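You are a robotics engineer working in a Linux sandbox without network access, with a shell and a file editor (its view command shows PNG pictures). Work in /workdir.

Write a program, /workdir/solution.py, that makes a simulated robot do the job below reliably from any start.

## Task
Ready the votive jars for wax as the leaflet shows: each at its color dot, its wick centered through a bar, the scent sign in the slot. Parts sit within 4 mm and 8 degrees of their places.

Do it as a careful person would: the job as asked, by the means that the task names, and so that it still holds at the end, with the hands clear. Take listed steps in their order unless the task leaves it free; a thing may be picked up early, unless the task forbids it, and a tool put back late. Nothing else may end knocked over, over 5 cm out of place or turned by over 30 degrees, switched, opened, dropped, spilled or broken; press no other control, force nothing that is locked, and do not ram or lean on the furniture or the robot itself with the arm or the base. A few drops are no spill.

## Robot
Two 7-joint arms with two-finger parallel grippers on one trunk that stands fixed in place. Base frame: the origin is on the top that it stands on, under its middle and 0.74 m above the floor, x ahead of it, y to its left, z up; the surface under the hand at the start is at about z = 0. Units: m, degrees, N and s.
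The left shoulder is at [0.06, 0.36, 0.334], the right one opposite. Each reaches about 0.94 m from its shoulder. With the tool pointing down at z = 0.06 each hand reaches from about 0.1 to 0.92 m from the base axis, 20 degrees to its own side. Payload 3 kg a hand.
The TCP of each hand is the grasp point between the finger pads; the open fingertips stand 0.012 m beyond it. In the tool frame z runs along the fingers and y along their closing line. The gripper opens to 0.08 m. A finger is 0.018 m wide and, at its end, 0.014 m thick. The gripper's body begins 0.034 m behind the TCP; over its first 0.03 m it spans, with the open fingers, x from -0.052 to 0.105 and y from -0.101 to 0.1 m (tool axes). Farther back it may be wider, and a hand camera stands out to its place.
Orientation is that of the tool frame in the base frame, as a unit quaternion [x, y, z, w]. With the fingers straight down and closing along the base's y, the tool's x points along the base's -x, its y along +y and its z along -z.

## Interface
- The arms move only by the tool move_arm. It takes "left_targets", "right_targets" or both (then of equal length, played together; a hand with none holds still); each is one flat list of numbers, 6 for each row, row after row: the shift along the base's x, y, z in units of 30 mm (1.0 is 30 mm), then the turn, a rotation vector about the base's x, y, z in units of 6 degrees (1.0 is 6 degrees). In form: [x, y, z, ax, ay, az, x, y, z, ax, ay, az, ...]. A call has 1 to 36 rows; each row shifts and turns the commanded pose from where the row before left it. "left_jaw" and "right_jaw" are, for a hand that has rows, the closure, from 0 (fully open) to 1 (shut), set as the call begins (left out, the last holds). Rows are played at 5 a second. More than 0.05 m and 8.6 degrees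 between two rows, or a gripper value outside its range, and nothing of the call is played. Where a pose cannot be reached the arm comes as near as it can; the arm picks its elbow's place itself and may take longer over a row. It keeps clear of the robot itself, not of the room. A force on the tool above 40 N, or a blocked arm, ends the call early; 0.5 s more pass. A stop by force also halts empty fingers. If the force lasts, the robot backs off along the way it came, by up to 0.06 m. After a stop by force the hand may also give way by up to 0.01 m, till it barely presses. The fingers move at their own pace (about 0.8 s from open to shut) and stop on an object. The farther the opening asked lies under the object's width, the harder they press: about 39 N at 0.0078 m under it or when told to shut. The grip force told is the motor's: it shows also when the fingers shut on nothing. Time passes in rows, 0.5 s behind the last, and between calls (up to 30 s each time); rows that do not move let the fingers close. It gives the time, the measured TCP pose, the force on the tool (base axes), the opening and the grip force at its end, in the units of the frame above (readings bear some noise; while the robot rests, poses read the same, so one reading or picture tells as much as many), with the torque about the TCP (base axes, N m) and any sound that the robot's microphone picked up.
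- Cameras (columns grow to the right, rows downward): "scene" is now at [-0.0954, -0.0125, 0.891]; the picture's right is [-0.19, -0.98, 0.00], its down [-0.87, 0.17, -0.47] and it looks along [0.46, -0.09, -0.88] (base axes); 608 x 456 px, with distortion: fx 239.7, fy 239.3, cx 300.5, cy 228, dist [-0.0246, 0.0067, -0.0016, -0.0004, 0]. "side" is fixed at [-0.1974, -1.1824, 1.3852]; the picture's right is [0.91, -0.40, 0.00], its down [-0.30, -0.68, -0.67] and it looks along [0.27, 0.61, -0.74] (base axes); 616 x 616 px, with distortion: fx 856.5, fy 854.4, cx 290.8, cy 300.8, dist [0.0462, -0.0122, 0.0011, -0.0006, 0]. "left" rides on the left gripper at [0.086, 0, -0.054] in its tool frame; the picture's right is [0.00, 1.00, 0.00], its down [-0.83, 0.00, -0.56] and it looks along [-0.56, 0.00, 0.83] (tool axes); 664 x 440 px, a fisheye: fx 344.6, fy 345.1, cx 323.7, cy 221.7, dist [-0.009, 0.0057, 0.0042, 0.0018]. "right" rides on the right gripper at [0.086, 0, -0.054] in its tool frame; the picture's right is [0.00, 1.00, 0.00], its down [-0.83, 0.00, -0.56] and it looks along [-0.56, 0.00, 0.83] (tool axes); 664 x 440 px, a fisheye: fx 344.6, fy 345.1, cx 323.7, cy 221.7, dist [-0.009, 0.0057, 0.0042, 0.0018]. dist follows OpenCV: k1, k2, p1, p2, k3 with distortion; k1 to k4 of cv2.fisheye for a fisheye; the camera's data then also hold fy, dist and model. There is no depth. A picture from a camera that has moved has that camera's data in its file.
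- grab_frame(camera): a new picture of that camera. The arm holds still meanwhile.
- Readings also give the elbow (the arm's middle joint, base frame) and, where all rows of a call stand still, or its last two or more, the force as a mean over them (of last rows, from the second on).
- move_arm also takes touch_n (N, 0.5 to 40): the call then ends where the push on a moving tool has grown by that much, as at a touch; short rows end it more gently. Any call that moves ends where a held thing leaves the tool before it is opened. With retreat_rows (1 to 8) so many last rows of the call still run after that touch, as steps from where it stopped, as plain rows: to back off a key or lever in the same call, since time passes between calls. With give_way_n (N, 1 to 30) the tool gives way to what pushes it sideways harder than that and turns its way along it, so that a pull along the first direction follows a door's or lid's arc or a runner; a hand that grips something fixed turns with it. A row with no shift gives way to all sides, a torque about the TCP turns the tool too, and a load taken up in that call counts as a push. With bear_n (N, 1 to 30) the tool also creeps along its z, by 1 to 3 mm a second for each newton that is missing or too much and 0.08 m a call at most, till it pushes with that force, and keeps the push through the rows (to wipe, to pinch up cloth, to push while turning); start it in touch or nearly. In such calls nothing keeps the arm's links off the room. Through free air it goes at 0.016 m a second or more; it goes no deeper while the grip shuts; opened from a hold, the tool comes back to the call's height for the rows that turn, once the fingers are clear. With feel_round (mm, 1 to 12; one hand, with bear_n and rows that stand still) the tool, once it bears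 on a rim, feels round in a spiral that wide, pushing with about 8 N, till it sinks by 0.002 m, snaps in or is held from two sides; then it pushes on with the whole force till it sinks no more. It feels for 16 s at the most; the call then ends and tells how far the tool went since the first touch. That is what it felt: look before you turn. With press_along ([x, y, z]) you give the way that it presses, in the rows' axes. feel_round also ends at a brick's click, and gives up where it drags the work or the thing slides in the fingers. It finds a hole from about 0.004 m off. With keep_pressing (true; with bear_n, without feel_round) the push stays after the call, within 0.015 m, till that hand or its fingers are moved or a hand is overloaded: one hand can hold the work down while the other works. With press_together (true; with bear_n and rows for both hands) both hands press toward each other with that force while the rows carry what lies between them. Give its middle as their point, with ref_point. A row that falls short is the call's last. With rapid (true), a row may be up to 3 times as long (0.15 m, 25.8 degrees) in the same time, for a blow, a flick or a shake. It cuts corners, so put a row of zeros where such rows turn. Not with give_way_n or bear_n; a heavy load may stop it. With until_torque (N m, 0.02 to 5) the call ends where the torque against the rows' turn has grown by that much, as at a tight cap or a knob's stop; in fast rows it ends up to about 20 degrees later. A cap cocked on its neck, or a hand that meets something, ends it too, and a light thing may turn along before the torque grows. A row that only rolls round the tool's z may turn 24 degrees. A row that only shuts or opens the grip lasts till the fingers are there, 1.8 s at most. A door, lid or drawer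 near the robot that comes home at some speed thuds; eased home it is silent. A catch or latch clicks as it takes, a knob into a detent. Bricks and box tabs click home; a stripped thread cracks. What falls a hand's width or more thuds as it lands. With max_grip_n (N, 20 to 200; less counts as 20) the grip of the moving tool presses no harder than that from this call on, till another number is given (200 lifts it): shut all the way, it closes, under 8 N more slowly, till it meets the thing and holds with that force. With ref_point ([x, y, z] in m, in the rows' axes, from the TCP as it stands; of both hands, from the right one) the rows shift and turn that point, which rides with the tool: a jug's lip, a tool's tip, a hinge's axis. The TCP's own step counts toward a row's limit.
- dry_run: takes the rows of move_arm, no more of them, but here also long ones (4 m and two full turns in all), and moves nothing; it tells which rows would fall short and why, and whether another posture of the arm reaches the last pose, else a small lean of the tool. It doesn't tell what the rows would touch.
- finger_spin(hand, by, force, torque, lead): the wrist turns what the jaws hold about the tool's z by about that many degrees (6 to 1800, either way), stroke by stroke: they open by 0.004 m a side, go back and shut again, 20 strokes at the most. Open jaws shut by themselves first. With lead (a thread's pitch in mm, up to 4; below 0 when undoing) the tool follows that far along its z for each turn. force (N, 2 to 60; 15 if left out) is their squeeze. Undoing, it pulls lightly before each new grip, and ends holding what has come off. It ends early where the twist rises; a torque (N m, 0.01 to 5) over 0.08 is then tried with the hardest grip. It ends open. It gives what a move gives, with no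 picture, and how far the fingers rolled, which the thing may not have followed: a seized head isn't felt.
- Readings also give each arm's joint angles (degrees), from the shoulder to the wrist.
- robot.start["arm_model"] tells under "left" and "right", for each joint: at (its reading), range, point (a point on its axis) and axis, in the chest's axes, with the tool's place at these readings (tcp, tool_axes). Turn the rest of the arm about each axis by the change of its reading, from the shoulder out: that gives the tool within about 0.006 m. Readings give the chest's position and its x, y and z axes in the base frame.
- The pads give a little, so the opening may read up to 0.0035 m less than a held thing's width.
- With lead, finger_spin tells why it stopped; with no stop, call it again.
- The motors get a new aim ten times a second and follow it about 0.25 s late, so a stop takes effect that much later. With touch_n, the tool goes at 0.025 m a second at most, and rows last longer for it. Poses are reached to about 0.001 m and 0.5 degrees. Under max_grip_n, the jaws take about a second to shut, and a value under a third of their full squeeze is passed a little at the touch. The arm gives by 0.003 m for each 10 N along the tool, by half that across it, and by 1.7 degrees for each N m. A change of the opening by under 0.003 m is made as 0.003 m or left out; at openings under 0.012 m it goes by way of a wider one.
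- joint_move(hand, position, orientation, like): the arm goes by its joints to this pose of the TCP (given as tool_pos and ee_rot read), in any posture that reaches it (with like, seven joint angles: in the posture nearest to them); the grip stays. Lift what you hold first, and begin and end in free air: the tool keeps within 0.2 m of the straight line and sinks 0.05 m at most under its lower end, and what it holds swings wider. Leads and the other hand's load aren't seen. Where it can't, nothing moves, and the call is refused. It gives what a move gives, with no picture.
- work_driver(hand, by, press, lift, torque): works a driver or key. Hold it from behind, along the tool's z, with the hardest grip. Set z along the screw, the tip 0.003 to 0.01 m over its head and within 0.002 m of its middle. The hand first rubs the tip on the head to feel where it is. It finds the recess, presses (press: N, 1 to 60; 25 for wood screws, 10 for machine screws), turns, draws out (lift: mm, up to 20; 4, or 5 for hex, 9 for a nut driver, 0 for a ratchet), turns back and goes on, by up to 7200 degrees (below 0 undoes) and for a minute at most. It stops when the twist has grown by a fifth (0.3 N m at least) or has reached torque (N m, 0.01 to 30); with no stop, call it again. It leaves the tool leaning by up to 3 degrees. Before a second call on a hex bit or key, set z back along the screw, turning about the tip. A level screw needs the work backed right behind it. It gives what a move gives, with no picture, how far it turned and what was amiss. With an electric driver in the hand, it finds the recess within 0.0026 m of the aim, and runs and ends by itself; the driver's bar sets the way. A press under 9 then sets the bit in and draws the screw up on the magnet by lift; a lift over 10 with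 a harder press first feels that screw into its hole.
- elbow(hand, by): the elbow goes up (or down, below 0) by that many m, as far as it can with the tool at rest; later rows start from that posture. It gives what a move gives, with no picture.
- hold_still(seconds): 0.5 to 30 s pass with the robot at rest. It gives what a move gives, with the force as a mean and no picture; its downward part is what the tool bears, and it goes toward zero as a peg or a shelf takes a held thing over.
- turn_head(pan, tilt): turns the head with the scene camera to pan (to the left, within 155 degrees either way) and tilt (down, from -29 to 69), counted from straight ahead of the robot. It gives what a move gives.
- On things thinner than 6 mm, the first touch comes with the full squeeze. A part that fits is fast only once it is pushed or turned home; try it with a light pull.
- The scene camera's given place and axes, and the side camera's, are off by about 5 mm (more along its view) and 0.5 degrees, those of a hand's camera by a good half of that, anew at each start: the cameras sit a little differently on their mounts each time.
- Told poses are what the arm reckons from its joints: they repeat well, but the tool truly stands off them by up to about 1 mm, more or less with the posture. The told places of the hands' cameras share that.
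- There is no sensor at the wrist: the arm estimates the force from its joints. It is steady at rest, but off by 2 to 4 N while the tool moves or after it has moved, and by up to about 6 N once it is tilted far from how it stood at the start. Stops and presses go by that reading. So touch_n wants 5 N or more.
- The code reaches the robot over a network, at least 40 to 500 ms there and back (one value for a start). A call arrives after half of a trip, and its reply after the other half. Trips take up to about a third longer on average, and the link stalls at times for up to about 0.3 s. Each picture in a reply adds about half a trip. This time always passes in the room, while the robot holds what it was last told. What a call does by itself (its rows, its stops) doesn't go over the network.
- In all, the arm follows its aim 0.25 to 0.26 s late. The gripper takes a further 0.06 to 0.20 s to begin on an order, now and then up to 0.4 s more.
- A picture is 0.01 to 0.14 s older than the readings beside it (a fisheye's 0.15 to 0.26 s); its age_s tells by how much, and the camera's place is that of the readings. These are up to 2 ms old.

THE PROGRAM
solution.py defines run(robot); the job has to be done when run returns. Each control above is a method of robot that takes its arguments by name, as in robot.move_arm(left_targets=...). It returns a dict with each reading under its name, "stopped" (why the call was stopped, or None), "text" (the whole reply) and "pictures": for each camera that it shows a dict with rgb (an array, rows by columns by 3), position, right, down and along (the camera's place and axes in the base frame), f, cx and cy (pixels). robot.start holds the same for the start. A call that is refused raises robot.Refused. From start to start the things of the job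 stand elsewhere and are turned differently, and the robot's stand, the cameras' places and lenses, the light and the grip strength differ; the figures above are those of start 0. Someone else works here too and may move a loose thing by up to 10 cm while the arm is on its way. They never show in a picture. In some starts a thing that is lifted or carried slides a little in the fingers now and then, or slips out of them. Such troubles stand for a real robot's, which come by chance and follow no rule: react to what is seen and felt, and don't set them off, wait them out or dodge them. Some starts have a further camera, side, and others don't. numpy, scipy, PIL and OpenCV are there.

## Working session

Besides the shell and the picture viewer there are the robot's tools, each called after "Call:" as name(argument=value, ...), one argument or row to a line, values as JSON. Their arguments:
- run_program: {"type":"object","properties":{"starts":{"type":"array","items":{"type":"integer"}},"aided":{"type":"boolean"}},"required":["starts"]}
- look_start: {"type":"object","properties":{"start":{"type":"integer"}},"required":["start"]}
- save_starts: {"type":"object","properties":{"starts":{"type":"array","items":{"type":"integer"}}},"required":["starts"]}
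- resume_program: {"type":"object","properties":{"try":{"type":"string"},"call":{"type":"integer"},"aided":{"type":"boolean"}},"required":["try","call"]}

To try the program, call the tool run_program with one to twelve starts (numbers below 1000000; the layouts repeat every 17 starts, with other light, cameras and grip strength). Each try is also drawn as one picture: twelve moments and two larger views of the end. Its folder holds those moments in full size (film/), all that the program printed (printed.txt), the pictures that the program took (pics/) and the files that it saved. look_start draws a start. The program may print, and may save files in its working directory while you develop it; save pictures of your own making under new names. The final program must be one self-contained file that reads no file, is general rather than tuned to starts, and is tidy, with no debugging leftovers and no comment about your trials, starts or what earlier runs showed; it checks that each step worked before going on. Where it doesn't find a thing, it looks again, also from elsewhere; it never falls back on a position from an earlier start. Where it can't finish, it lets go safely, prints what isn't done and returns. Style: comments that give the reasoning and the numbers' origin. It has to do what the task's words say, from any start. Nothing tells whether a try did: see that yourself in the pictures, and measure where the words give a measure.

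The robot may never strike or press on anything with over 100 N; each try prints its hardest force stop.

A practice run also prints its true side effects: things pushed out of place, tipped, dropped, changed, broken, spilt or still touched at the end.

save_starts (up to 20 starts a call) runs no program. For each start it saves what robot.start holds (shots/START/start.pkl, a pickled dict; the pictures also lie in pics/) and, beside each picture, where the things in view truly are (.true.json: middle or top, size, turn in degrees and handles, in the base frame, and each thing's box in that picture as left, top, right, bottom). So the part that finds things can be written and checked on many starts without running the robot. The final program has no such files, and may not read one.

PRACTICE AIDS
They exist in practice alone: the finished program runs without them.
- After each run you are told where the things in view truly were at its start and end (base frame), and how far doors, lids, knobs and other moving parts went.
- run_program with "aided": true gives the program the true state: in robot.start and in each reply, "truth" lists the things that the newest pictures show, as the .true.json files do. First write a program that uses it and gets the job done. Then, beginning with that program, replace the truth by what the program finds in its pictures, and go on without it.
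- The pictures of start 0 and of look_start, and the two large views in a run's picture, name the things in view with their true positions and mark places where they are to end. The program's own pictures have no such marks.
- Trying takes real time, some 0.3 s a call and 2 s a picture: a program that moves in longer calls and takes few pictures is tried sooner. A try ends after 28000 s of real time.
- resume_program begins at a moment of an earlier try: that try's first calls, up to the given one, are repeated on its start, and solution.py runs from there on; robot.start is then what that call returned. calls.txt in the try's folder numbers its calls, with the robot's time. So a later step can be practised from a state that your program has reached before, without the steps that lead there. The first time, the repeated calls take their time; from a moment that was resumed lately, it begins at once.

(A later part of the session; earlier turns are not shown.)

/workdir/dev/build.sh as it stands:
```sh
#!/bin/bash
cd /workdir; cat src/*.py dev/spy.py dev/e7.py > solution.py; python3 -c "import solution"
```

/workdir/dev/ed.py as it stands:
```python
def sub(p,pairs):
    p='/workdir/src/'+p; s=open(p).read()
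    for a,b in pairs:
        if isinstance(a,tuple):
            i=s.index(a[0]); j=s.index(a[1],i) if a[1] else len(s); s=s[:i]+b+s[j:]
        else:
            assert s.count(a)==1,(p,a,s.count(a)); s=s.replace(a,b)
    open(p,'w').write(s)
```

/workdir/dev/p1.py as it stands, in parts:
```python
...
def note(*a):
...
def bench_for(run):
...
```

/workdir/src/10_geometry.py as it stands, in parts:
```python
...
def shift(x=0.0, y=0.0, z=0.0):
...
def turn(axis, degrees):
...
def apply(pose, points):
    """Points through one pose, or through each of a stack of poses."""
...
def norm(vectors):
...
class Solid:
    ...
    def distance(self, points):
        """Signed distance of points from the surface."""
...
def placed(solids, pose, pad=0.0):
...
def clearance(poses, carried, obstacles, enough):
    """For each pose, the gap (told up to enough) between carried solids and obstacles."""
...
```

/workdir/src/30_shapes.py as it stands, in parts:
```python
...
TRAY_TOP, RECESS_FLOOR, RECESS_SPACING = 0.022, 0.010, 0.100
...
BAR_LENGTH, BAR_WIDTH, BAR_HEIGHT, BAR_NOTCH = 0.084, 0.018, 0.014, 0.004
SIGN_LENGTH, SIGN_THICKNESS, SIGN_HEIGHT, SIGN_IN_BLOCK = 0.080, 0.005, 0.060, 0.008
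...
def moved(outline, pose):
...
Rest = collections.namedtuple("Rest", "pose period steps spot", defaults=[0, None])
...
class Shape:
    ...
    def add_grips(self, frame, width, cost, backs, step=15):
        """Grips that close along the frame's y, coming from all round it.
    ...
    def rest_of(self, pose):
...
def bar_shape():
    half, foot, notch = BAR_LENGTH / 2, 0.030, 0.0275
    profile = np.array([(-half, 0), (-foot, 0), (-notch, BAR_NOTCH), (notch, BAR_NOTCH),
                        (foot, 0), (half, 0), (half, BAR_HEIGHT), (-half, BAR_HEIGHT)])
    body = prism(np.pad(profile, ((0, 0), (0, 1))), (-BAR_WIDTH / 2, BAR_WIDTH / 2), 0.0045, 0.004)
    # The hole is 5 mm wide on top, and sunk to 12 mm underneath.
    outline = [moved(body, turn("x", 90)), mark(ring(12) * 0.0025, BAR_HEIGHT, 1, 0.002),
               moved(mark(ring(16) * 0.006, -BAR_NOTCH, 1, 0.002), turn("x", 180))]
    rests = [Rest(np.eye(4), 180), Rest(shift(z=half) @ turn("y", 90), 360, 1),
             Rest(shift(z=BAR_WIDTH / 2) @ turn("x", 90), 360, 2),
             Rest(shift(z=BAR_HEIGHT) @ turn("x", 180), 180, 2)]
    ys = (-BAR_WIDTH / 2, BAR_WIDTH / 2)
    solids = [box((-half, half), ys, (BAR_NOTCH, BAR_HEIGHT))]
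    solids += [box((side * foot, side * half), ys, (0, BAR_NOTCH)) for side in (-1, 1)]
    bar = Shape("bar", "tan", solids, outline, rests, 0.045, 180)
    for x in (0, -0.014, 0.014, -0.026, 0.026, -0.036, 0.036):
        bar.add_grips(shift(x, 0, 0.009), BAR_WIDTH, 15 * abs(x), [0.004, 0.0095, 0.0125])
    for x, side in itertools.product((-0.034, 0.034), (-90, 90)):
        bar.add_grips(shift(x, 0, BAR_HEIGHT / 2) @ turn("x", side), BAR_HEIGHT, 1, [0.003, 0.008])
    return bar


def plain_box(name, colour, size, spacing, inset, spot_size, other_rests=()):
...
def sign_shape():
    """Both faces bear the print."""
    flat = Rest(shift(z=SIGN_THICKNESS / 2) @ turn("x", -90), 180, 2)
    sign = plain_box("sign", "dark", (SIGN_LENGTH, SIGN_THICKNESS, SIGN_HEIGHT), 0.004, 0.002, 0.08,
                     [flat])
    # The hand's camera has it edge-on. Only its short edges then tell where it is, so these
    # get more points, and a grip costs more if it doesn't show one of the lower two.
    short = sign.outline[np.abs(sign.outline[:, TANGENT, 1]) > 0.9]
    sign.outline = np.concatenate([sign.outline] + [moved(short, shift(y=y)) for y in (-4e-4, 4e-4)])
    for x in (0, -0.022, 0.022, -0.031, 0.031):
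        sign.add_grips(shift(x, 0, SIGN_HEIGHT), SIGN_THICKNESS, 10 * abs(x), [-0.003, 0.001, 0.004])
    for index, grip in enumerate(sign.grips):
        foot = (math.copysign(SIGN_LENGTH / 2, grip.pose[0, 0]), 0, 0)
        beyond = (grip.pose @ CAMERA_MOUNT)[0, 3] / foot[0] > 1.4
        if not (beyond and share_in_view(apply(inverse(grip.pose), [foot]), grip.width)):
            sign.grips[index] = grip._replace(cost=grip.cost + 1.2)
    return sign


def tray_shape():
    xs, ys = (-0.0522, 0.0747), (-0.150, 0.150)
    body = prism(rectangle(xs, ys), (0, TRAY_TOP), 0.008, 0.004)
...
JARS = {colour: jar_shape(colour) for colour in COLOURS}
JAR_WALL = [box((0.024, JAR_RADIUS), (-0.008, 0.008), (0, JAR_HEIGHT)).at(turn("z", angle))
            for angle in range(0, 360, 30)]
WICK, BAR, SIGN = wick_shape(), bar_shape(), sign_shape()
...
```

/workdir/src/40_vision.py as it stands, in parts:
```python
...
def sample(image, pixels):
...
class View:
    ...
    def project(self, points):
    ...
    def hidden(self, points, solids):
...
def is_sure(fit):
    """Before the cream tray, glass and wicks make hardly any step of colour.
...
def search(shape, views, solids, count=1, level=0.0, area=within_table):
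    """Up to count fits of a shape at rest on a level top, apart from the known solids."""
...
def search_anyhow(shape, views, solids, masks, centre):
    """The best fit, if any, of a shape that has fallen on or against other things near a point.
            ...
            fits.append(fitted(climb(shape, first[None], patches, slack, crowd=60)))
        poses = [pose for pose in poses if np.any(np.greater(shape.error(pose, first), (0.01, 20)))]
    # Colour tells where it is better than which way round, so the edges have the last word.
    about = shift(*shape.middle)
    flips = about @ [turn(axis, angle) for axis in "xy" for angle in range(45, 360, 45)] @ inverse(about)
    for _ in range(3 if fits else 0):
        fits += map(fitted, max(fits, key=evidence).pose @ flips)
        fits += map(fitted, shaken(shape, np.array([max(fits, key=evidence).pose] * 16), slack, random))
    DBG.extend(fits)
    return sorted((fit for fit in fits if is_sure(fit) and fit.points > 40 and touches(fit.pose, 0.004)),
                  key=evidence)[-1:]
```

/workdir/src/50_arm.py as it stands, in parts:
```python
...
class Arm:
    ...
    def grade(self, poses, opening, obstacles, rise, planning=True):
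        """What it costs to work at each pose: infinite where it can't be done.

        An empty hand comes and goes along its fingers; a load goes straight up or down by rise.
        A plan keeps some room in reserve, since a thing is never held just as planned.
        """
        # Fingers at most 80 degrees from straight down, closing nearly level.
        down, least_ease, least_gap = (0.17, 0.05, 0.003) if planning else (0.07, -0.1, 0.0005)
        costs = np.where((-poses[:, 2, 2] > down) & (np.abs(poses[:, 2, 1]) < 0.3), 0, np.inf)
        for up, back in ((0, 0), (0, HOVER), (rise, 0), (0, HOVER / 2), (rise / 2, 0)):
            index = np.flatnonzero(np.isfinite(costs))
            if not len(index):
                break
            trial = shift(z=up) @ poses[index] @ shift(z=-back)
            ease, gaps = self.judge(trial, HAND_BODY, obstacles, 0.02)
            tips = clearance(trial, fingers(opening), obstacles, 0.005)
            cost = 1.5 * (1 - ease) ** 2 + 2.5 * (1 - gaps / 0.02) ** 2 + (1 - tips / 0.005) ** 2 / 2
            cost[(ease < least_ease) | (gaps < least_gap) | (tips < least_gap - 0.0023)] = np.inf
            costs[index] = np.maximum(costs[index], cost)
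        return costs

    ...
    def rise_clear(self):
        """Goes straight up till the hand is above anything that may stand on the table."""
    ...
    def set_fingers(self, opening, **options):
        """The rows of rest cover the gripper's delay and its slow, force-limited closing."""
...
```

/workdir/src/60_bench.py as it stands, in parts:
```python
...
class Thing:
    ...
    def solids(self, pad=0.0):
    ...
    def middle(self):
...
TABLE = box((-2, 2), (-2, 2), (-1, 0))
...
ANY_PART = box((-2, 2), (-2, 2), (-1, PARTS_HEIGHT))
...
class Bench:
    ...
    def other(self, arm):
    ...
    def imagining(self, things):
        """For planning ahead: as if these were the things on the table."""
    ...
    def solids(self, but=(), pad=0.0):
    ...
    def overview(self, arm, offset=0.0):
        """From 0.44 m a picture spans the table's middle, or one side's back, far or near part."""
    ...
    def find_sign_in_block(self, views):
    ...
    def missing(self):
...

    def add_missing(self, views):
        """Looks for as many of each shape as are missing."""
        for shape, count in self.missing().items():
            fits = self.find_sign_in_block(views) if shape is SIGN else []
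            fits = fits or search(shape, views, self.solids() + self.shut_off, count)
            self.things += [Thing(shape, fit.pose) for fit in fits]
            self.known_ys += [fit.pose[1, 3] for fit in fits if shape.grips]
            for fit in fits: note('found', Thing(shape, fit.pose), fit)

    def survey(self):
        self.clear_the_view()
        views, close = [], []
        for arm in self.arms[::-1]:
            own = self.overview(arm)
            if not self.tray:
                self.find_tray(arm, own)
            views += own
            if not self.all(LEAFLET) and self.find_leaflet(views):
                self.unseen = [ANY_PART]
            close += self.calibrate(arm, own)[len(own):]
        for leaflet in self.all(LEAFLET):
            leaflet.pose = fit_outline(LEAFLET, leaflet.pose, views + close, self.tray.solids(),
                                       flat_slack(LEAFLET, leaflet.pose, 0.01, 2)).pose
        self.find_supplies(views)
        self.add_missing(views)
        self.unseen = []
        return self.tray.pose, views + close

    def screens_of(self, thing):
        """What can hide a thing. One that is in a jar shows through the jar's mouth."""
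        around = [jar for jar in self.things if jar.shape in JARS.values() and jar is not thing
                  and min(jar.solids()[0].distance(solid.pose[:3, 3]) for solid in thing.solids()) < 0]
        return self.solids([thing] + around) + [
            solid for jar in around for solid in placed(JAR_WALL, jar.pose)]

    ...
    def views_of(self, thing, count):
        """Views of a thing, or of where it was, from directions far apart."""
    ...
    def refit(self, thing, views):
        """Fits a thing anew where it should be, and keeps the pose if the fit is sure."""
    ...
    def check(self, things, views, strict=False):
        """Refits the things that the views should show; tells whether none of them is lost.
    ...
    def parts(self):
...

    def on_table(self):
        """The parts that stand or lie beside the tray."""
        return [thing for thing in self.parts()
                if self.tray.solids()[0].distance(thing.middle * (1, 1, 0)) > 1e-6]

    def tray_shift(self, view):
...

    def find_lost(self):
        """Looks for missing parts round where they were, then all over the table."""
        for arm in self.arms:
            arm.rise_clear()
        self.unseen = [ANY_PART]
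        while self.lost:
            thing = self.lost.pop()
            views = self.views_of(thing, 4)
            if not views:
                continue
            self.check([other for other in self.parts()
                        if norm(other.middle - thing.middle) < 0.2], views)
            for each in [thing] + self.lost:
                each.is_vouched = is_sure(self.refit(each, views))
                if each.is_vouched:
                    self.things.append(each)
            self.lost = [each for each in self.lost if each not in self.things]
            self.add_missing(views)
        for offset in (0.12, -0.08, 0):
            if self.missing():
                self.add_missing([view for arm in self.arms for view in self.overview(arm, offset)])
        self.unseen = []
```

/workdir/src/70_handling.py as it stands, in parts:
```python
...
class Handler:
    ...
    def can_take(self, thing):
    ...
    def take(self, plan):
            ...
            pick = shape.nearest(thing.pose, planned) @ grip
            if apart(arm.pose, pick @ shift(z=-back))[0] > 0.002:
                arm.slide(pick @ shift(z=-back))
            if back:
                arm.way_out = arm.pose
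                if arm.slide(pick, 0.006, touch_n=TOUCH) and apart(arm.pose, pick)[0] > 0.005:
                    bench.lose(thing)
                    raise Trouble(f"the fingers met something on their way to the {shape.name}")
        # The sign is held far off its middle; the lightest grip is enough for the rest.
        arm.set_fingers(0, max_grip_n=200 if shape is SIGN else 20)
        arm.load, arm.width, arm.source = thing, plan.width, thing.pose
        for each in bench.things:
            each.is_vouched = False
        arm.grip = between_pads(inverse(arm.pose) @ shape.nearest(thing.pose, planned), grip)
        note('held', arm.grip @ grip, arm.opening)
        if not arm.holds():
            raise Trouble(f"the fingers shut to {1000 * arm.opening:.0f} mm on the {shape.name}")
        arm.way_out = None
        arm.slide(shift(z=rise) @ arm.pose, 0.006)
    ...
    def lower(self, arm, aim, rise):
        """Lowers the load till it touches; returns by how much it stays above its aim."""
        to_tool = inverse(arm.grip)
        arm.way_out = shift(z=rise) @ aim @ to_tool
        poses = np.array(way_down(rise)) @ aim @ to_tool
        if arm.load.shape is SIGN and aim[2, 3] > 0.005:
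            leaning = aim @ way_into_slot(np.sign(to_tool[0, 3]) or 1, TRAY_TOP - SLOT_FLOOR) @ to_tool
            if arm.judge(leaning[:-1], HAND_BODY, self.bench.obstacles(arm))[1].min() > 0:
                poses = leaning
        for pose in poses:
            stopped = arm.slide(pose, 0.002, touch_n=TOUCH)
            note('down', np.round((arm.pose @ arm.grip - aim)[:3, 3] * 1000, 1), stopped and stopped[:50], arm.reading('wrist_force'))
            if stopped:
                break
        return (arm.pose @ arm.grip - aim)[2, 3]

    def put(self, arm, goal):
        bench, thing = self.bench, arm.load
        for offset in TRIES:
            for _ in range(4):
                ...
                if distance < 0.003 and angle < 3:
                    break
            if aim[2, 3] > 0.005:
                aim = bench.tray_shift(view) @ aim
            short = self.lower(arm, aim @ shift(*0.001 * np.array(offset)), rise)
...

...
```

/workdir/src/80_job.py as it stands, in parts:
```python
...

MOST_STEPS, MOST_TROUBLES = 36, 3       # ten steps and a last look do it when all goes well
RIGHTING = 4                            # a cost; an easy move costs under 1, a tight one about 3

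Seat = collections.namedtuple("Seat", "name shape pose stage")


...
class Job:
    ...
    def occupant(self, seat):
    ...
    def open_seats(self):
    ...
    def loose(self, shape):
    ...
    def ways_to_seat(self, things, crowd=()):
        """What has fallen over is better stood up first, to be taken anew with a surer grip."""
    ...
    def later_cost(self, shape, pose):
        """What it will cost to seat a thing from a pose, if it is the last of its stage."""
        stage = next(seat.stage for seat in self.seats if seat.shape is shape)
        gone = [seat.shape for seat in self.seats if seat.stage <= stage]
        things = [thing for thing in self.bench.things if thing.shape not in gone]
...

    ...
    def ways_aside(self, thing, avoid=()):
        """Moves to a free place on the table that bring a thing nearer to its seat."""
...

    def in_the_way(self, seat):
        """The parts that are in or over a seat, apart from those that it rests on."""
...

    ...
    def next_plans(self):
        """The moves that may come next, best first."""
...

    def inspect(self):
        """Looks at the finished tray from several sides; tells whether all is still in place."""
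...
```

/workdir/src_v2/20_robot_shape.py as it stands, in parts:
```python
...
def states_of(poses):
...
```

View /workdir/v/m.png

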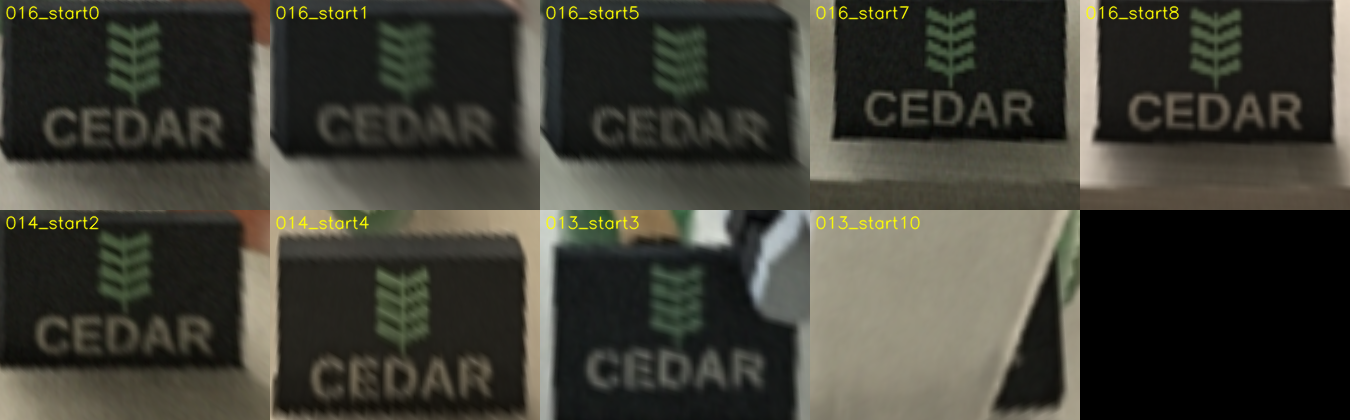

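```bash
cd /workdir/dev; python3 - <<'E'
from ed import sub
sub('40_vision.py',[("    DBG.extend(fits)\n","")])
open('/workdir/src/40_vision.py','a').write('''

def sprig_up(pose, views, solids):
    """The sign's outline is the same upside down, but its green sprig is in the upper half."""
    sprig = [(x, 0, z) for x in (-0.005, 0, 0.005) for z in np.arange(0.036, 0.055, 0.003)]

    def greenness(trial):
        points = apply(trial, sprig)
        return sum(sample(view.maps["green"], view.project(points))
                   @ ~view.hidden(points, solids + view.screens) for view in views)

    return max((pose, pose @ shift(z=SIGN_HEIGHT) @ turn("y", 180)), key=greenness)
''')
sub('30_shapes.py',[
('''        bar.add_grips(shift(x, 0, 0.009), BAR_WIDTH, 15 * abs(x), [0.004, 0.0095, 0.0125])
''','''        # Held by its top 4 mm only, it has little to spare if it slides.
        for cost, backs in ((0, [0.004, 0.0095]), (0.9, [0.0125])):
            bar.add_grips(shift(x, 0, 0.009), BAR_WIDTH, cost + 15 * abs(x), backs)
'''),
('''    flat = Rest(shift(z=SIGN_THICKNESS / 2) @ turn("x", -90), 180, 2)
    sign = plain_box("sign", "dark", (SIGN_LENGTH, SIGN_THICKNESS, SIGN_HEIGHT), 0.004, 0.002, 0.08,
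                     [flat])
''','''    fallen = [Rest(shift(z=SIGN_LENGTH / 2) @ turn("y", 90), 360, 1),
              Rest(shift(z=SIGN_THICKNESS / 2) @ turn("x", -90), 180, 2),
              Rest(shift(z=SIGN_HEIGHT) @ turn("y", 180), 180, 2)]
    sign = plain_box("sign", "dark", (SIGN_LENGTH, SIGN_THICKNESS, SIGN_HEIGHT), 0.004, 0.002, 0.08,
                     fallen)
'''),
('''            sign.grips[index] = grip._replace(cost=grip.cost + 1.2)
''','''            sign.grips[index] = grip._replace(cost=grip.cost + 1.2)
    # Lying flat, it is taken across its long edges with the fingers' very ends.
    for x, side in itertools.product((0.018, 0.03), (-90, 90)):
        sign.add_grips(shift(x, 0, SIGN_HEIGHT / 2) @ turn("x", side), SIGN_HEIGHT, 1.5,
                       np.arange(0.0105, 0.015, 0.001), step=10)
'''),
])
sub('60_bench.py',[
(('    def add_missing(self, views):','    def survey('),'''    def add(self, shape, fits, views):
        for fit in fits:
            pose = sprig_up(fit.pose, views, self.solids()) if shape is SIGN else fit.pose
            self.things.append(Thing(shape, pose))
            self.known_ys += [pose[1, 3]] if shape.grips else []
            note('found', self.things[-1], fit)

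    def add_missing(self, views, near=None):
        """Looks for what is missing on the table and, near a point, in any attitude."""
        for shape, count in self.missing().items():
            fits = self.find_sign_in_block(views) if shape is SIGN else []
            fits = fits or search(shape, views, self.solids() + self.shut_off, count)
            poor = [fit for fit in fits if fit.sharp < 0.8 and near is not None]
            self.add(shape, [fit for fit in fits if fit.sharp >= 0.8 or near is None], views)
            if near is not None and shape in self.missing():
                # It may lie on the tray, or in or behind a jar.
                masks = self.solids([self.tray, *self.jars()])
                walls = [solid for jar in self.jars() for solid in placed(JAR_WALL, jar.pose)]
                fallen = search_anyhow(shape, views, [TABLE, *masks, *walls, *self.tray.solids()],
                                       masks, near)
                self.add(shape, sorted(poor + fallen, key=evidence)[-1:], views)

'''),
('''        around = [jar for jar in self.things if jar.shape in JARS.values() and jar is not thing
                  and min(''','''        around = [jar for jar in self.jars() if jar is not thing
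                  and min('''),
('''    def on_table(self):
        """The parts that stand or lie beside the tray."""
        return [thing for thing in self.parts()
                if self.tray.solids()[0].distance(thing.middle * (1, 1, 0)) > 1e-6]
''','''    def jars(self):
        return [thing for thing in self.things if thing.shape in JARS.values()]

    def is_over_tray(self, point):
        return self.tray.solids()[0].distance(np.r_[point[:2], TRAY_TOP / 2]) < 0

    def on_table(self):
        return [thing for thing in self.parts() if not self.is_over_tray(thing.middle)]
'''),
(('    def find_lost(self):',None),'''    def look_round(self, thing):
        """Looks from four sides at a thing or its last place, for all that may have moved."""
        views = self.views_of(thing, 4)
        if not views:
            return
        self.check([other for other in self.parts() if norm(other.middle - thing.middle) < 0.2],
                   views)
        for each in list(self.lost):
            if each.shape in self.missing() and is_sure(self.refit(each, views)):
                each.is_vouched = True
                self.lost.remove(each)
                self.things.append(each)
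        self.add_missing(views, thing.middle)

    def find_lost(self):
        """Looks for missing parts round where they were, then on the tray, then all over."""
        for arm in self.arms:
            arm.rise_clear()
        self.unseen = [ANY_PART]
        while self.lost:
            thing = self.lost[0]
            if thing.shape in self.missing():
                self.look_round(thing)
            self.lost = [each for each in self.lost if each is not thing]
        for offset in (0.12, None, -0.08, 0):
            if self.missing() and offset is None:
                self.look_round(self.tray)
            elif self.missing():
                self.add_missing([view for arm in self.arms for view in self.overview(arm, offset)])
        self.unseen = []
'''),
])
sub('70_handling.py',[
("if arm.load.shape is SIGN and aim[2, 3] > 0.005:","if arm.load.shape is SIGN and self.bench.is_over_tray(aim[:3, 3]):"),
("            if aim[2, 3] > 0.005:\n","            if bench.is_over_tray(aim[:3, 3]):\n"),
('''        # The sign is held far off its middle; the lightest grip is enough for the rest.
        arm.set_fingers(0, max_grip_n=200 if shape is SIGN else 20)
''','''        # Bar and sign may be held far off their middles; glass and wax get the lightest grip.
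        arm.set_fingers(0, max_grip_n=200 if shape in (BAR, SIGN) else 20)
'''),
])
sub('80_job.py',[("MOST_STEPS, MOST_TROUBLES = 36, 3 ","MOST_STEPS, MOST_TROUBLES = 40, 10")])
E
cat p1.py; sed -n 1,150p ../src/20_robot_shape.py | grep -n "def \|^[A-Z_]* =" 
```

```text
# offline rehearsal of the planning, from a run's survey
from s2 import *
def note(*a):
    if a[0]=='later': print('   ',*a)
class R: pass
def bench_for(run):
    b0,vs,use,T=setup(run); r=R(); r.start=START
    job=Job(r); b=job.bench; b.things=b0.things; b.tray=b0.tray; b.unseen=[]
    b.find_supplies(use); b.add_missing(use)
    job.seats=seats_on(b.tray.pose,use)
    for a in b.arms:
        a.pose=a.parking_pose
        a.parked_solids=placed(HAND_BODY,a.pose)+[capsule(c,c+1e-3,r) for c,r in zip(a.model.posture(a.pose[None])['centres'][0],a.model.posture(a.pose[None])['radii'])]
    return job
import off,s2
off.note=note
if __name__=='__main__':
  for run in sys.argv[1:]:
    job=bench_for(run); b=job.bench; print(run,len(b.things)); t0=time.time()
    for k in range(18):
        if not job.open_seats(): break
        P=job.next_plans()
        if not P: print('  STUCK',[s.name for s in job.open_seats()]); break
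        p=P[0]; s=states_of(p.pick)[0]
        print(f"  {p.thing.shape.name:9s} {p.cost:.2f} {p.arm.hand:5s} at {s[:3]} yaw {s[3]:.0f} pitch {s[4]:.0f}", f'ASIDE {p.goal[:3,3]}' if p.goal[2,3]<0.005 or not any(p.goal is x.pose for x in job.seats) else '', f'{time.time()-t0:.0f}s')
        p.thing.pose=p.goal
        for a in b.arms: a.pose=p.pick if a is p.arm else a.parking_pose
7:HANDS = ("left", "right")
8:FULL_OPENING = 0.08
9:FINGERTIP = 0.012                       # beyond the TCP
10:TOOL_DOWN = np.diag([-1.0, 1.0, -1.0])  # fingers down, closing along the base's y
12:CAMERA_MOUNT = shift(0.086, 0, -0.054) @ turn("y", -34.2) @ turn("z", 90)
15:HAND_BODY = [
24:FINGER = [box((-0.009, 0.009), (0, 0.014), (-0.006, FINGERTIP)),
28:HEAD_POST = [cylinder(0.05, (0, 0.09)), box((-0.10, 0.08), (-0.028, 0.028), (0.085, 0.115)),
32:def fingers(opening):
37:def share_in_view(points, opening):
46:def tool_poses(states):
60:def states_of(poses):
75:    def __init__(self, model, chest):
89:    def links(self, angles):
104:    def posture(self, poses):
140:    def room(self, poses, obstacles, enough):
```

```bash
cd /workdir/dev; cat > p5.py <<'E'
from p1 import *
def rehearse(job):
    b=job.bench; t0=time.time(); out=[]
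    for k in range(9):
        if not job.open_seats(): break
        P=job.next_plans()
        if not P: out.append('STUCK '+job.open_seats()[0].name); break
        p=P[0]; s=states_of(p.pick)[0]; seat=any(p.goal is x.pose for x in job.seats)
        out.append(f"{p.thing.shape.name} {p.cost:.1f} {p.arm.hand[0]} p{s[4]:.0f}"+('' if seat else f'>rest{p.thing.shape.rest_of(p.goal).steps}'))
        p.thing.pose=p.goal
        for a in b.arms: a.pose=p.pick if a is p.arm else a.parking_pose
    return '; '.join(out)+f' ({time.time()-t0:.0f}s)'
def cases(T):
    def at(shape,rest,x,y,z,yaw): 
        r=shape.rests[rest].pose; return T@shift(x,y,z)@turn('z',yaw)@shift(*-apply(r,shape.middle)[:2])@r
    def lean(shape,x,y,z,yaw,tilt): return T@shift(x,y,z)@turn('z',yaw)@turn('y',tilt)@shift(*-shape.middle)
    C={'sign flat':(9,at(SIGN,2,0.05,-0.26,0,20)),'sign flat2':(9,at(SIGN,2,0.03,-0.23,0,100)),'sign flat behind':(9,at(SIGN,2,0.125,-0.08,0,90)),
       'sign flat front':(9,at(SIGN,2,-0.11,-0.08,0,40)),
       'sign on tray':(9,T@shift(0.045,-0.05,0.05)@turn('z',90)@turn('x',-22)@shift(z=-.03)),
       'sign tray edge':(9,T@shift(0.098,-0.05,0.014)@turn('z',90)@turn('x',-67)@shift(z=-.03)),
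       'bar between':(8,at(BAR,0,0.0,-0.05,0.022,0)),'bar between flipped':(8,at(BAR,3,0.01,-0.05,0.022,5)),'bar between side':(8,at(BAR,2,-0.01,0.05,0.022,-5)),
       'bar behind':(8,at(BAR,0,0.05,-0.05,0.022,80)),'bar behind side':(8,at(BAR,2,0.05,-0.05,0.022,80)),
       'bar beside tray':(8,at(BAR,2,0.0,-0.175,0.0,10)),'bar back of tray':(8,at(BAR,2,0.095,-0.05,0.0,85)),
       'bar in jar':(8,lean(BAR,0.004,-0.108,0.058,60,62)),
       'wick lying between':(5,at(WICK,1,0,-0.05,0.022,170)),'wick lying behind':(5,at(WICK,1,0.045,-0.05,0.022,80)),'wick in jar':(5,lean(WICK,-0.011,-0.108,0.062,200,28)),
       'jar lying':(2,at(JARS['blue'],1,-0.13,-0.1,0,40)),'jar in recess':(2,lean(JARS['blue'],0.002,-0.1,0.047,40,17)),'jar on top':(2,at(JARS['blue'],0,0.03,-0.05,0.022,0))}
    return C
if __name__=='__main__':
  for run in sys.argv[1].split(','):
    job=bench_for(run); b=job.bench; init={t:t.pose for t in b.things}; print(run,b.tray.pose[:2,3])
    seats=list(job.seats)
    for name,(n,pose) in cases(b.tray.pose).items():
        if sys.argv[2:] and not any(k in name for k in sys.argv[2:]): continue
        for t in init: t.pose=init[t]
        job.seats=seats; job.foreseen_things=list(b.things)
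        for s in seats[:n]: job.loose(s.shape)[0].pose=s.pose
        job.loose(seats[n].shape)[0].pose=pose; job.seats=seats[:n+1]
        print('  ',name,':',rehearse(job),flush=True)
E
(timeout 560 python3 p5.py 016_start6 > /tmp/a.txt 2>&1 &) ; timeout 560 python3 p5.py 016_start1; cat /tmp/a.txt
```

```text
016_start1 [ 0.349 -0.22 ]
   sign flat : sign 12.7 r p20>rest2; sign 6.8 r p-10>rest1; sign 3.4 l p60>rest0; sign 2.4 l p-15 (23s)
   sign flat2 : sign 11.8 r p-20>rest2; sign 6.8 r p-20>rest1; sign 3.3 l p60>rest0; sign 2.0 l p-15 (16s)
   sign flat behind : STUCK sign in the slot (1s)
   sign flat front : sign 10.2 l p0>rest2; sign 7.2 l p-10>rest1; sign 3.4 r p60>rest0; sign 2.2 r p-30 (23s)
   sign on tray : STUCK sign in the slot (0s)
   sign tray edge : STUCK sign in the slot (0s)
   bar between : bar 2.4 r p45 (0s)
   bar between flipped : bar 8.2 r p30>rest1; bar 1.6 r p75>rest0; bar 0.9 r p15 (12s)
   bar between side : bar 1.6 r p15>rest0; bar 0.8 r p15; bar 8.0 l p30>rest1; bar 3.7 r p-60>rest0; bar 0.8 r p15 (18s)
   bar behind : bar 3.5 l p0 (0s)
   bar behind side : STUCK bar on the blue jar (0s)
   bar beside tray : STUCK bar on the blue jar (0s)
   bar back of tray : STUCK bar on the blue jar (0s)
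   bar in jar : bar 2.6 r p47>rest0; bar 0.8 r p15 (4s)
   wick lying between : wick 11.2 r p45>rest1; wick 4.5 r p-25>rest0; wick 0.5 r p15 (25s)
   wick lying behind : wick 11.1 r p5>rest1; wick 4.9 l p-25>rest0; wick 0.3 l p15 (19s)
   wick in jar : wick 0.3 l p9 (1s)
   jar lying : blue jar 4.8 l p30>rest1; blue jar 2.5 r p-30>rest0; blue jar 0.3 r p30 (7s)
   jar in recess : blue jar 0.3 r p33 (0s)
   jar on top : blue jar 0.3 r p30 (0s)
016_start6 [0.349 0.08 ]
   sign flat : sign 6.5 l p-10>rest1; sign 3.6 r p75>rest0; sign 2.0 r p15 (10s)
   sign flat2 : sign 9.5 l p0>rest2; sign 6.9 l p-10>rest1; sign 3.8 r p75>rest0; sign 2.2 r p15 (16s)
   sign flat behind : STUCK sign in the slot (1s)
   sign flat front : sign 11.8 l p20>rest2; sign 7.0 l p-20>rest1; sign 3.6 r p75>rest0; sign 2.1 r p15 (23s)
   sign on tray : STUCK sign in the slot (0s)
   sign tray edge : STUCK sign in the slot (0s)
   bar between : bar 2.9 r p45 (0s)
   bar between flipped : bar 8.7 r p-30>rest1; bar 2.3 r p75>rest0; bar 0.9 r p15 (13s)
   bar between side : bar 1.9 r p0>rest0; bar 1.0 r p0; bar 1.9 r p0>rest0; bar 1.0 r p0; bar 1.9 r p0>rest0; bar 1.0 r p0; bar 1.9 r p0>rest0; bar 1.0 r p0; bar 1.9 r p0>rest0 (27s)
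   bar behind : bar 1.7 r p15>rest0; bar 0.8 r p15; bar 4.0 r p0 (6s)
   bar behind side : STUCK bar on the blue jar (0s)
   bar beside tray : STUCK bar on the blue jar (0s)
   bar back of tray : STUCK bar on the blue jar (0s)
   bar in jar : bar 2.7 r p47>rest0; bar 1.1 r p15 (4s)
   wick lying between : wick 12.4 l p45>rest1; wick 5.7 r p-15>rest0; wick 0.6 l p15 (17s)
```

```bash
cd /workdir/dev; sed -n 12,30p ../src/20_robot_shape.py; python3 - <<'E'
from ed import sub
sub('50_arm.py',[("(np.abs(poses[:, 2, 1]) < 0.3)","(np.abs(poses[:, 2, 1]) < 0.47)"),
("# Fingers at most 80 degrees from straight down, closing nearly level.","# Fingers at most 80 degrees from straight down, closing within 28 degrees of level.")])
sub('80_job.py',[
('''        stage = next(seat.stage for seat in self.seats if seat.shape is shape)
        gone =''','''        stage = STAGES[shape]
        gone ='''),
('''Seat = collections.namedtuple("Seat", "name shape pose stage")
''','''STAGES = {**dict.fromkeys(JARS.values(), 0), WICK: 1, BAR: 2, SIGN: 3}     # the leaflet's order

Seat = collections.namedtuple("Seat", "name shape pose stage")
'''),
(('    def in_the_way(','    def inspect('),'''    def over(self, shape, pose):
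        """The parts that a shape would meet on its way straight up from a pose."""
        poses = np.array([shift(z=height) @ pose for height in np.arange(0, 0.1, 0.008)])
        return [thing for thing in self.bench.parts()
                if clearance(poses, shape.solids, thing.solids(), 0.01).min() < 0.002]

    def in_the_way(self, seat):
        """The parts that are in or over a seat, apart from those that it rests on."""
        below = [self.occupant(other) for other in self.seats if other.stage < seat.stage]
        return [thing for thing in self.over(seat.shape, seat.pose) if thing not in below]

    def burden(self, thing):
        """The parts that are in or on a thing, and would come up with it."""
        return [other for other in self.over(thing.shape, thing.pose)
                if STAGES[other.shape] > STAGES[thing.shape]
                and other.middle[2] > thing.middle[2] - 0.005]

    def hemming(self, thing):
        """As few parts as have to go before a hand can get at a thing; None if that won't do."""
        def is_free(gone):
            with self.bench.imagining([each for each in self.bench.things if each not in gone]):
                return self.handler.can_take(thing)

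        gone = [] if is_free([]) else [other for other in self.bench.parts() if other is not thing]
        if not is_free(gone):
            return None
        # What lies lowest in a stack is the most work to move, so it is the first to be spared.
        for other in sorted(gone, key=lambda other: (STAGES[other.shape],
                                                     -norm(other.middle - thing.middle))):
            fewer = [each for each in gone if each is not other]
            gone = fewer if is_free(fewer) else gone
        return gone + [each for other in gone + [thing] for each in self.burden(other)
                       if each is not thing]

    def ways_to_free(self, thing):
        """Moves that set a thing aside, or else the topmost of the parts that hem it in."""
        hemming = self.hemming(thing)
        if hemming == []:
            return self.ways_aside(thing)
        tries = (self.ways_aside(other, [thing]) for other in hemming or [] if not self.burden(other))
        return next(filter(None, tries), [])

    def ways_ahead(self, stage):
        """What the hand could hardly get at beside the filled tray is moved while it can."""
        for shape in dict.fromkeys(seat.shape for seat in self.open_seats()):
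            for thing in self.loose(shape):
                if thing in self.foreseen_things:
                    continue
                cost, is_due = self.later_cost(shape, thing.pose), STAGES[shape] == stage
                if cost > 3: note('later', thing.shape.name, thing.middle, round(cost, 2))
                if np.isinf(cost):
                    plans = (is_due and self.ways_to_fill([thing])) or self.ways_to_free(thing)
                else:
                    plans = [plan for plan in self.ways_aside(thing) if plan.cost < cost
                             ] if cost > 4.5 and not is_due else []
                if plans:
                    return plans
                self.foreseen_things.append(thing)
        return []

    def ways_to_fill(self, things):
        """Moves of one of these things of a kind to a seat that nothing else is in the way of."""
        blockers = {id(seat.pose): self.in_the_way(seat) for seat in self.open_seats()
                    if seat.shape is things[0].shape}
        return [plan for plan in self.ways_to_seat(things)
                if set(blockers[id(plan.goal)]) <= {plan.thing} and not self.burden(plan.thing)]

    def next_plans(self):
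        """The moves that may come next, best first."""
        stage = self.open_seats()[0].stage
        plans = self.ways_ahead(stage)
        if plans:
            return plans
        seats = [seat for seat in self.open_seats() if seat.stage == stage]
        kinds = [self.loose(shape) for shape in dict.fromkeys(seat.shape for seat in seats)]
        plans = [plan for things in kinds if things for plan in self.ways_to_fill(things)]
        if plans and min(plan.cost for plan in plans) > RIGHTING:
            plans += [plan for thing in itertools.chain(*kinds)
                      if thing.shape.rest_of(thing.pose).steps for plan in self.ways_aside(thing)]
        # The topmost of what is in the way goes first.
        hindering = sorted((thing for seat in seats for thing in self.in_the_way(seat)),
                           key=lambda thing: -thing.middle[2])
        for thing in itertools.chain(hindering, *kinds):
            plans = plans or self.ways_to_free(thing)
        return sorted(plans, key=lambda plan: plan.cost)

''')])
E
sed -i 's/job.loose(seats\[n\].shape)\[0\].pose=pose; job.seats=seats\[:n+1\]/t=job.loose(seats[n].shape)[0]; t.pose=pose; job.foreseen_things.remove(t)/; s/for k in range(9):/for k in range(24):/; s/if not job.open_seats(): break/if not [s for s in job.open_seats() if s in job.seats[:job.n+1]]: break/; s/job.seats=seats; /job.n=n; /' p5.py
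sed -i 's/if s in job.seats\[:job.n+1\]/if any(s is x for x in job.seats[:job.n+1])/' p5.py
sed -i "s/    if a\[0\]=='later': print('   ',\*a)/    if a[0]=='later' and 'p1' in sys.argv[0]: print('   ',*a)/" p1.py
(timeout 560 python3 p5.py 016_start6 bar behind tray > /tmp/a.txt 2>&1 &) ; timeout 560 python3 p5.py 016_start1 bar behind tray; cat /tmp/a.txt
```

```text
CAMERA_MOUNT = shift(0.086, 0, -0.054) @ turn("y", -34.2) @ turn("z", 90)

# Outlines within the given envelope of the gripper, as one hand's camera shows the other.
HAND_BODY = [
    box((-0.020, 0.020), (-0.094, 0.094), (-0.042, -0.034)),
    box((-0.025, 0.025), (-0.102, 0.102), (-0.062, -0.040)),
    box((-0.032, 0.032), (-0.102, 0.102), (-0.105, -0.060)),
    box((-0.053, -0.020), (-0.018, 0.018), (-0.090, -0.039)),   # block on its back
    box((0.070, 0.110), (-0.015, 0.015), (-0.088, -0.043)),     # camera
    box((0.030, 0.080), (-0.010, 0.010), (-0.100, -0.062)),     # camera bracket
    capsule((0, 0, -0.135), (0, 0, -0.240), 0.052),             # last link
]
FINGER = [box((-0.009, 0.009), (0, 0.014), (-0.006, FINGERTIP)),
          box((-0.010, 0.010), (0.002, 0.020), (-0.016, -0.006)),
          box((-0.0105, 0.0105), (0.006, 0.027), (-0.034, -0.016))]
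# The head's post: its foot, the plate on that, and the pole that leans back.
HEAD_POST = [cylinder(0.05, (0, 0.09)), box((-0.10, 0.08), (-0.028, 0.028), (0.085, 0.115)),
             capsule((-0.01, 0, 0.1), (-0.165, 0, 0.85), 0.028)]

016_start1 [ 0.349 -0.22 ]
   sign flat behind : STUCK sign in the slot (1s)
   sign on tray : sign 4.6 l p0>rest0; sign 2.0 l p0 (3s)
   sign tray edge : STUCK sign in the slot (1s)
   bar between : bar 2.8 r p45 (1s)
   bar between flipped : bar 8.2 r p30>rest1; bar 1.6 r p75>rest0; bar 0.9 r p15 (15s)
   bar between side : bar 1.6 r p15>rest0; bar 9.1 l p30>rest1; bar 1.2 r p15; bar 3.2 l p75>rest0; bar 1.1 l p30 (17s)
   bar behind : bar 3.1 l p0 (0s)
   bar behind side : bar 1.7 l p15>rest0; wick 0.4 l p15>rest0; green jar 0.1 l p15>rest0; bar 4.8 l p-15>rest1; bar 2.9 l p75>rest0; green jar 0.1 l p15; wick 0.2 l p15; bar 0.8 l p15; bar 1.3 r p15 (40s)
   bar beside tray : STUCK bar on the blue jar (0s)
   bar back of tray : STUCK bar on the blue jar (0s)
   bar in jar : bar 2.2 r p47>rest0; bar 0.8 r p15 (5s)
   wick lying behind : wick 11.1 r p5>rest1; wick 4.9 l p-25>rest0; wick 0.3 l p15 (20s)
016_start6 [0.349 0.08 ]
   sign flat behind : STUCK sign in the slot (1s)
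   sign on tray : bar 2.3 r p30>rest0; wick 0.4 r p15>rest0; sign 2.4 r p14>rest0; wick 0.2 r p15; bar 1.1 r p30; sign 2.0 r p15 (28s)
   sign tray edge : STUCK sign in the slot (0s)
   bar between : bar 2.9 r p45 (1s)
   bar between flipped : bar 8.7 r p-30>rest1; bar 2.3 r p75>rest0; bar 0.9 r p15 (14s)
   bar between side : bar 1.9 r p0>rest0; bar 8.4 r p30>rest1; bar 1.0 r p0; bar 3.3 r p-60>rest0; bar 0.8 r p15 (16s)
   bar behind : bar 1.7 r p15>rest0; bar 4.0 r p0; bar 0.8 r p15 (6s)
```

```bash
cd /workdir; cp -r src src_v3; dev/build.sh; cd dev; timeout 500 python3 s6.py 016_start0 016_start6 016_start8 2>&1 | cut -c1-200 | tail -20
```

```text
016_start0 14 missing ['wax box'] soy ['oil tin [ 0.701 -0.622  0.055] no truth'] 33s
016_start6 14 missing ['oil tin'] soy [] 41s
016_start8 14 missing ['oil tin'] soy ['wax box err[-2.6 -0.4  1.8] y-0.0 t0/0', 'bar err[-2.1  0.5  2.4] y-0.1 t0/0'] 32s
```

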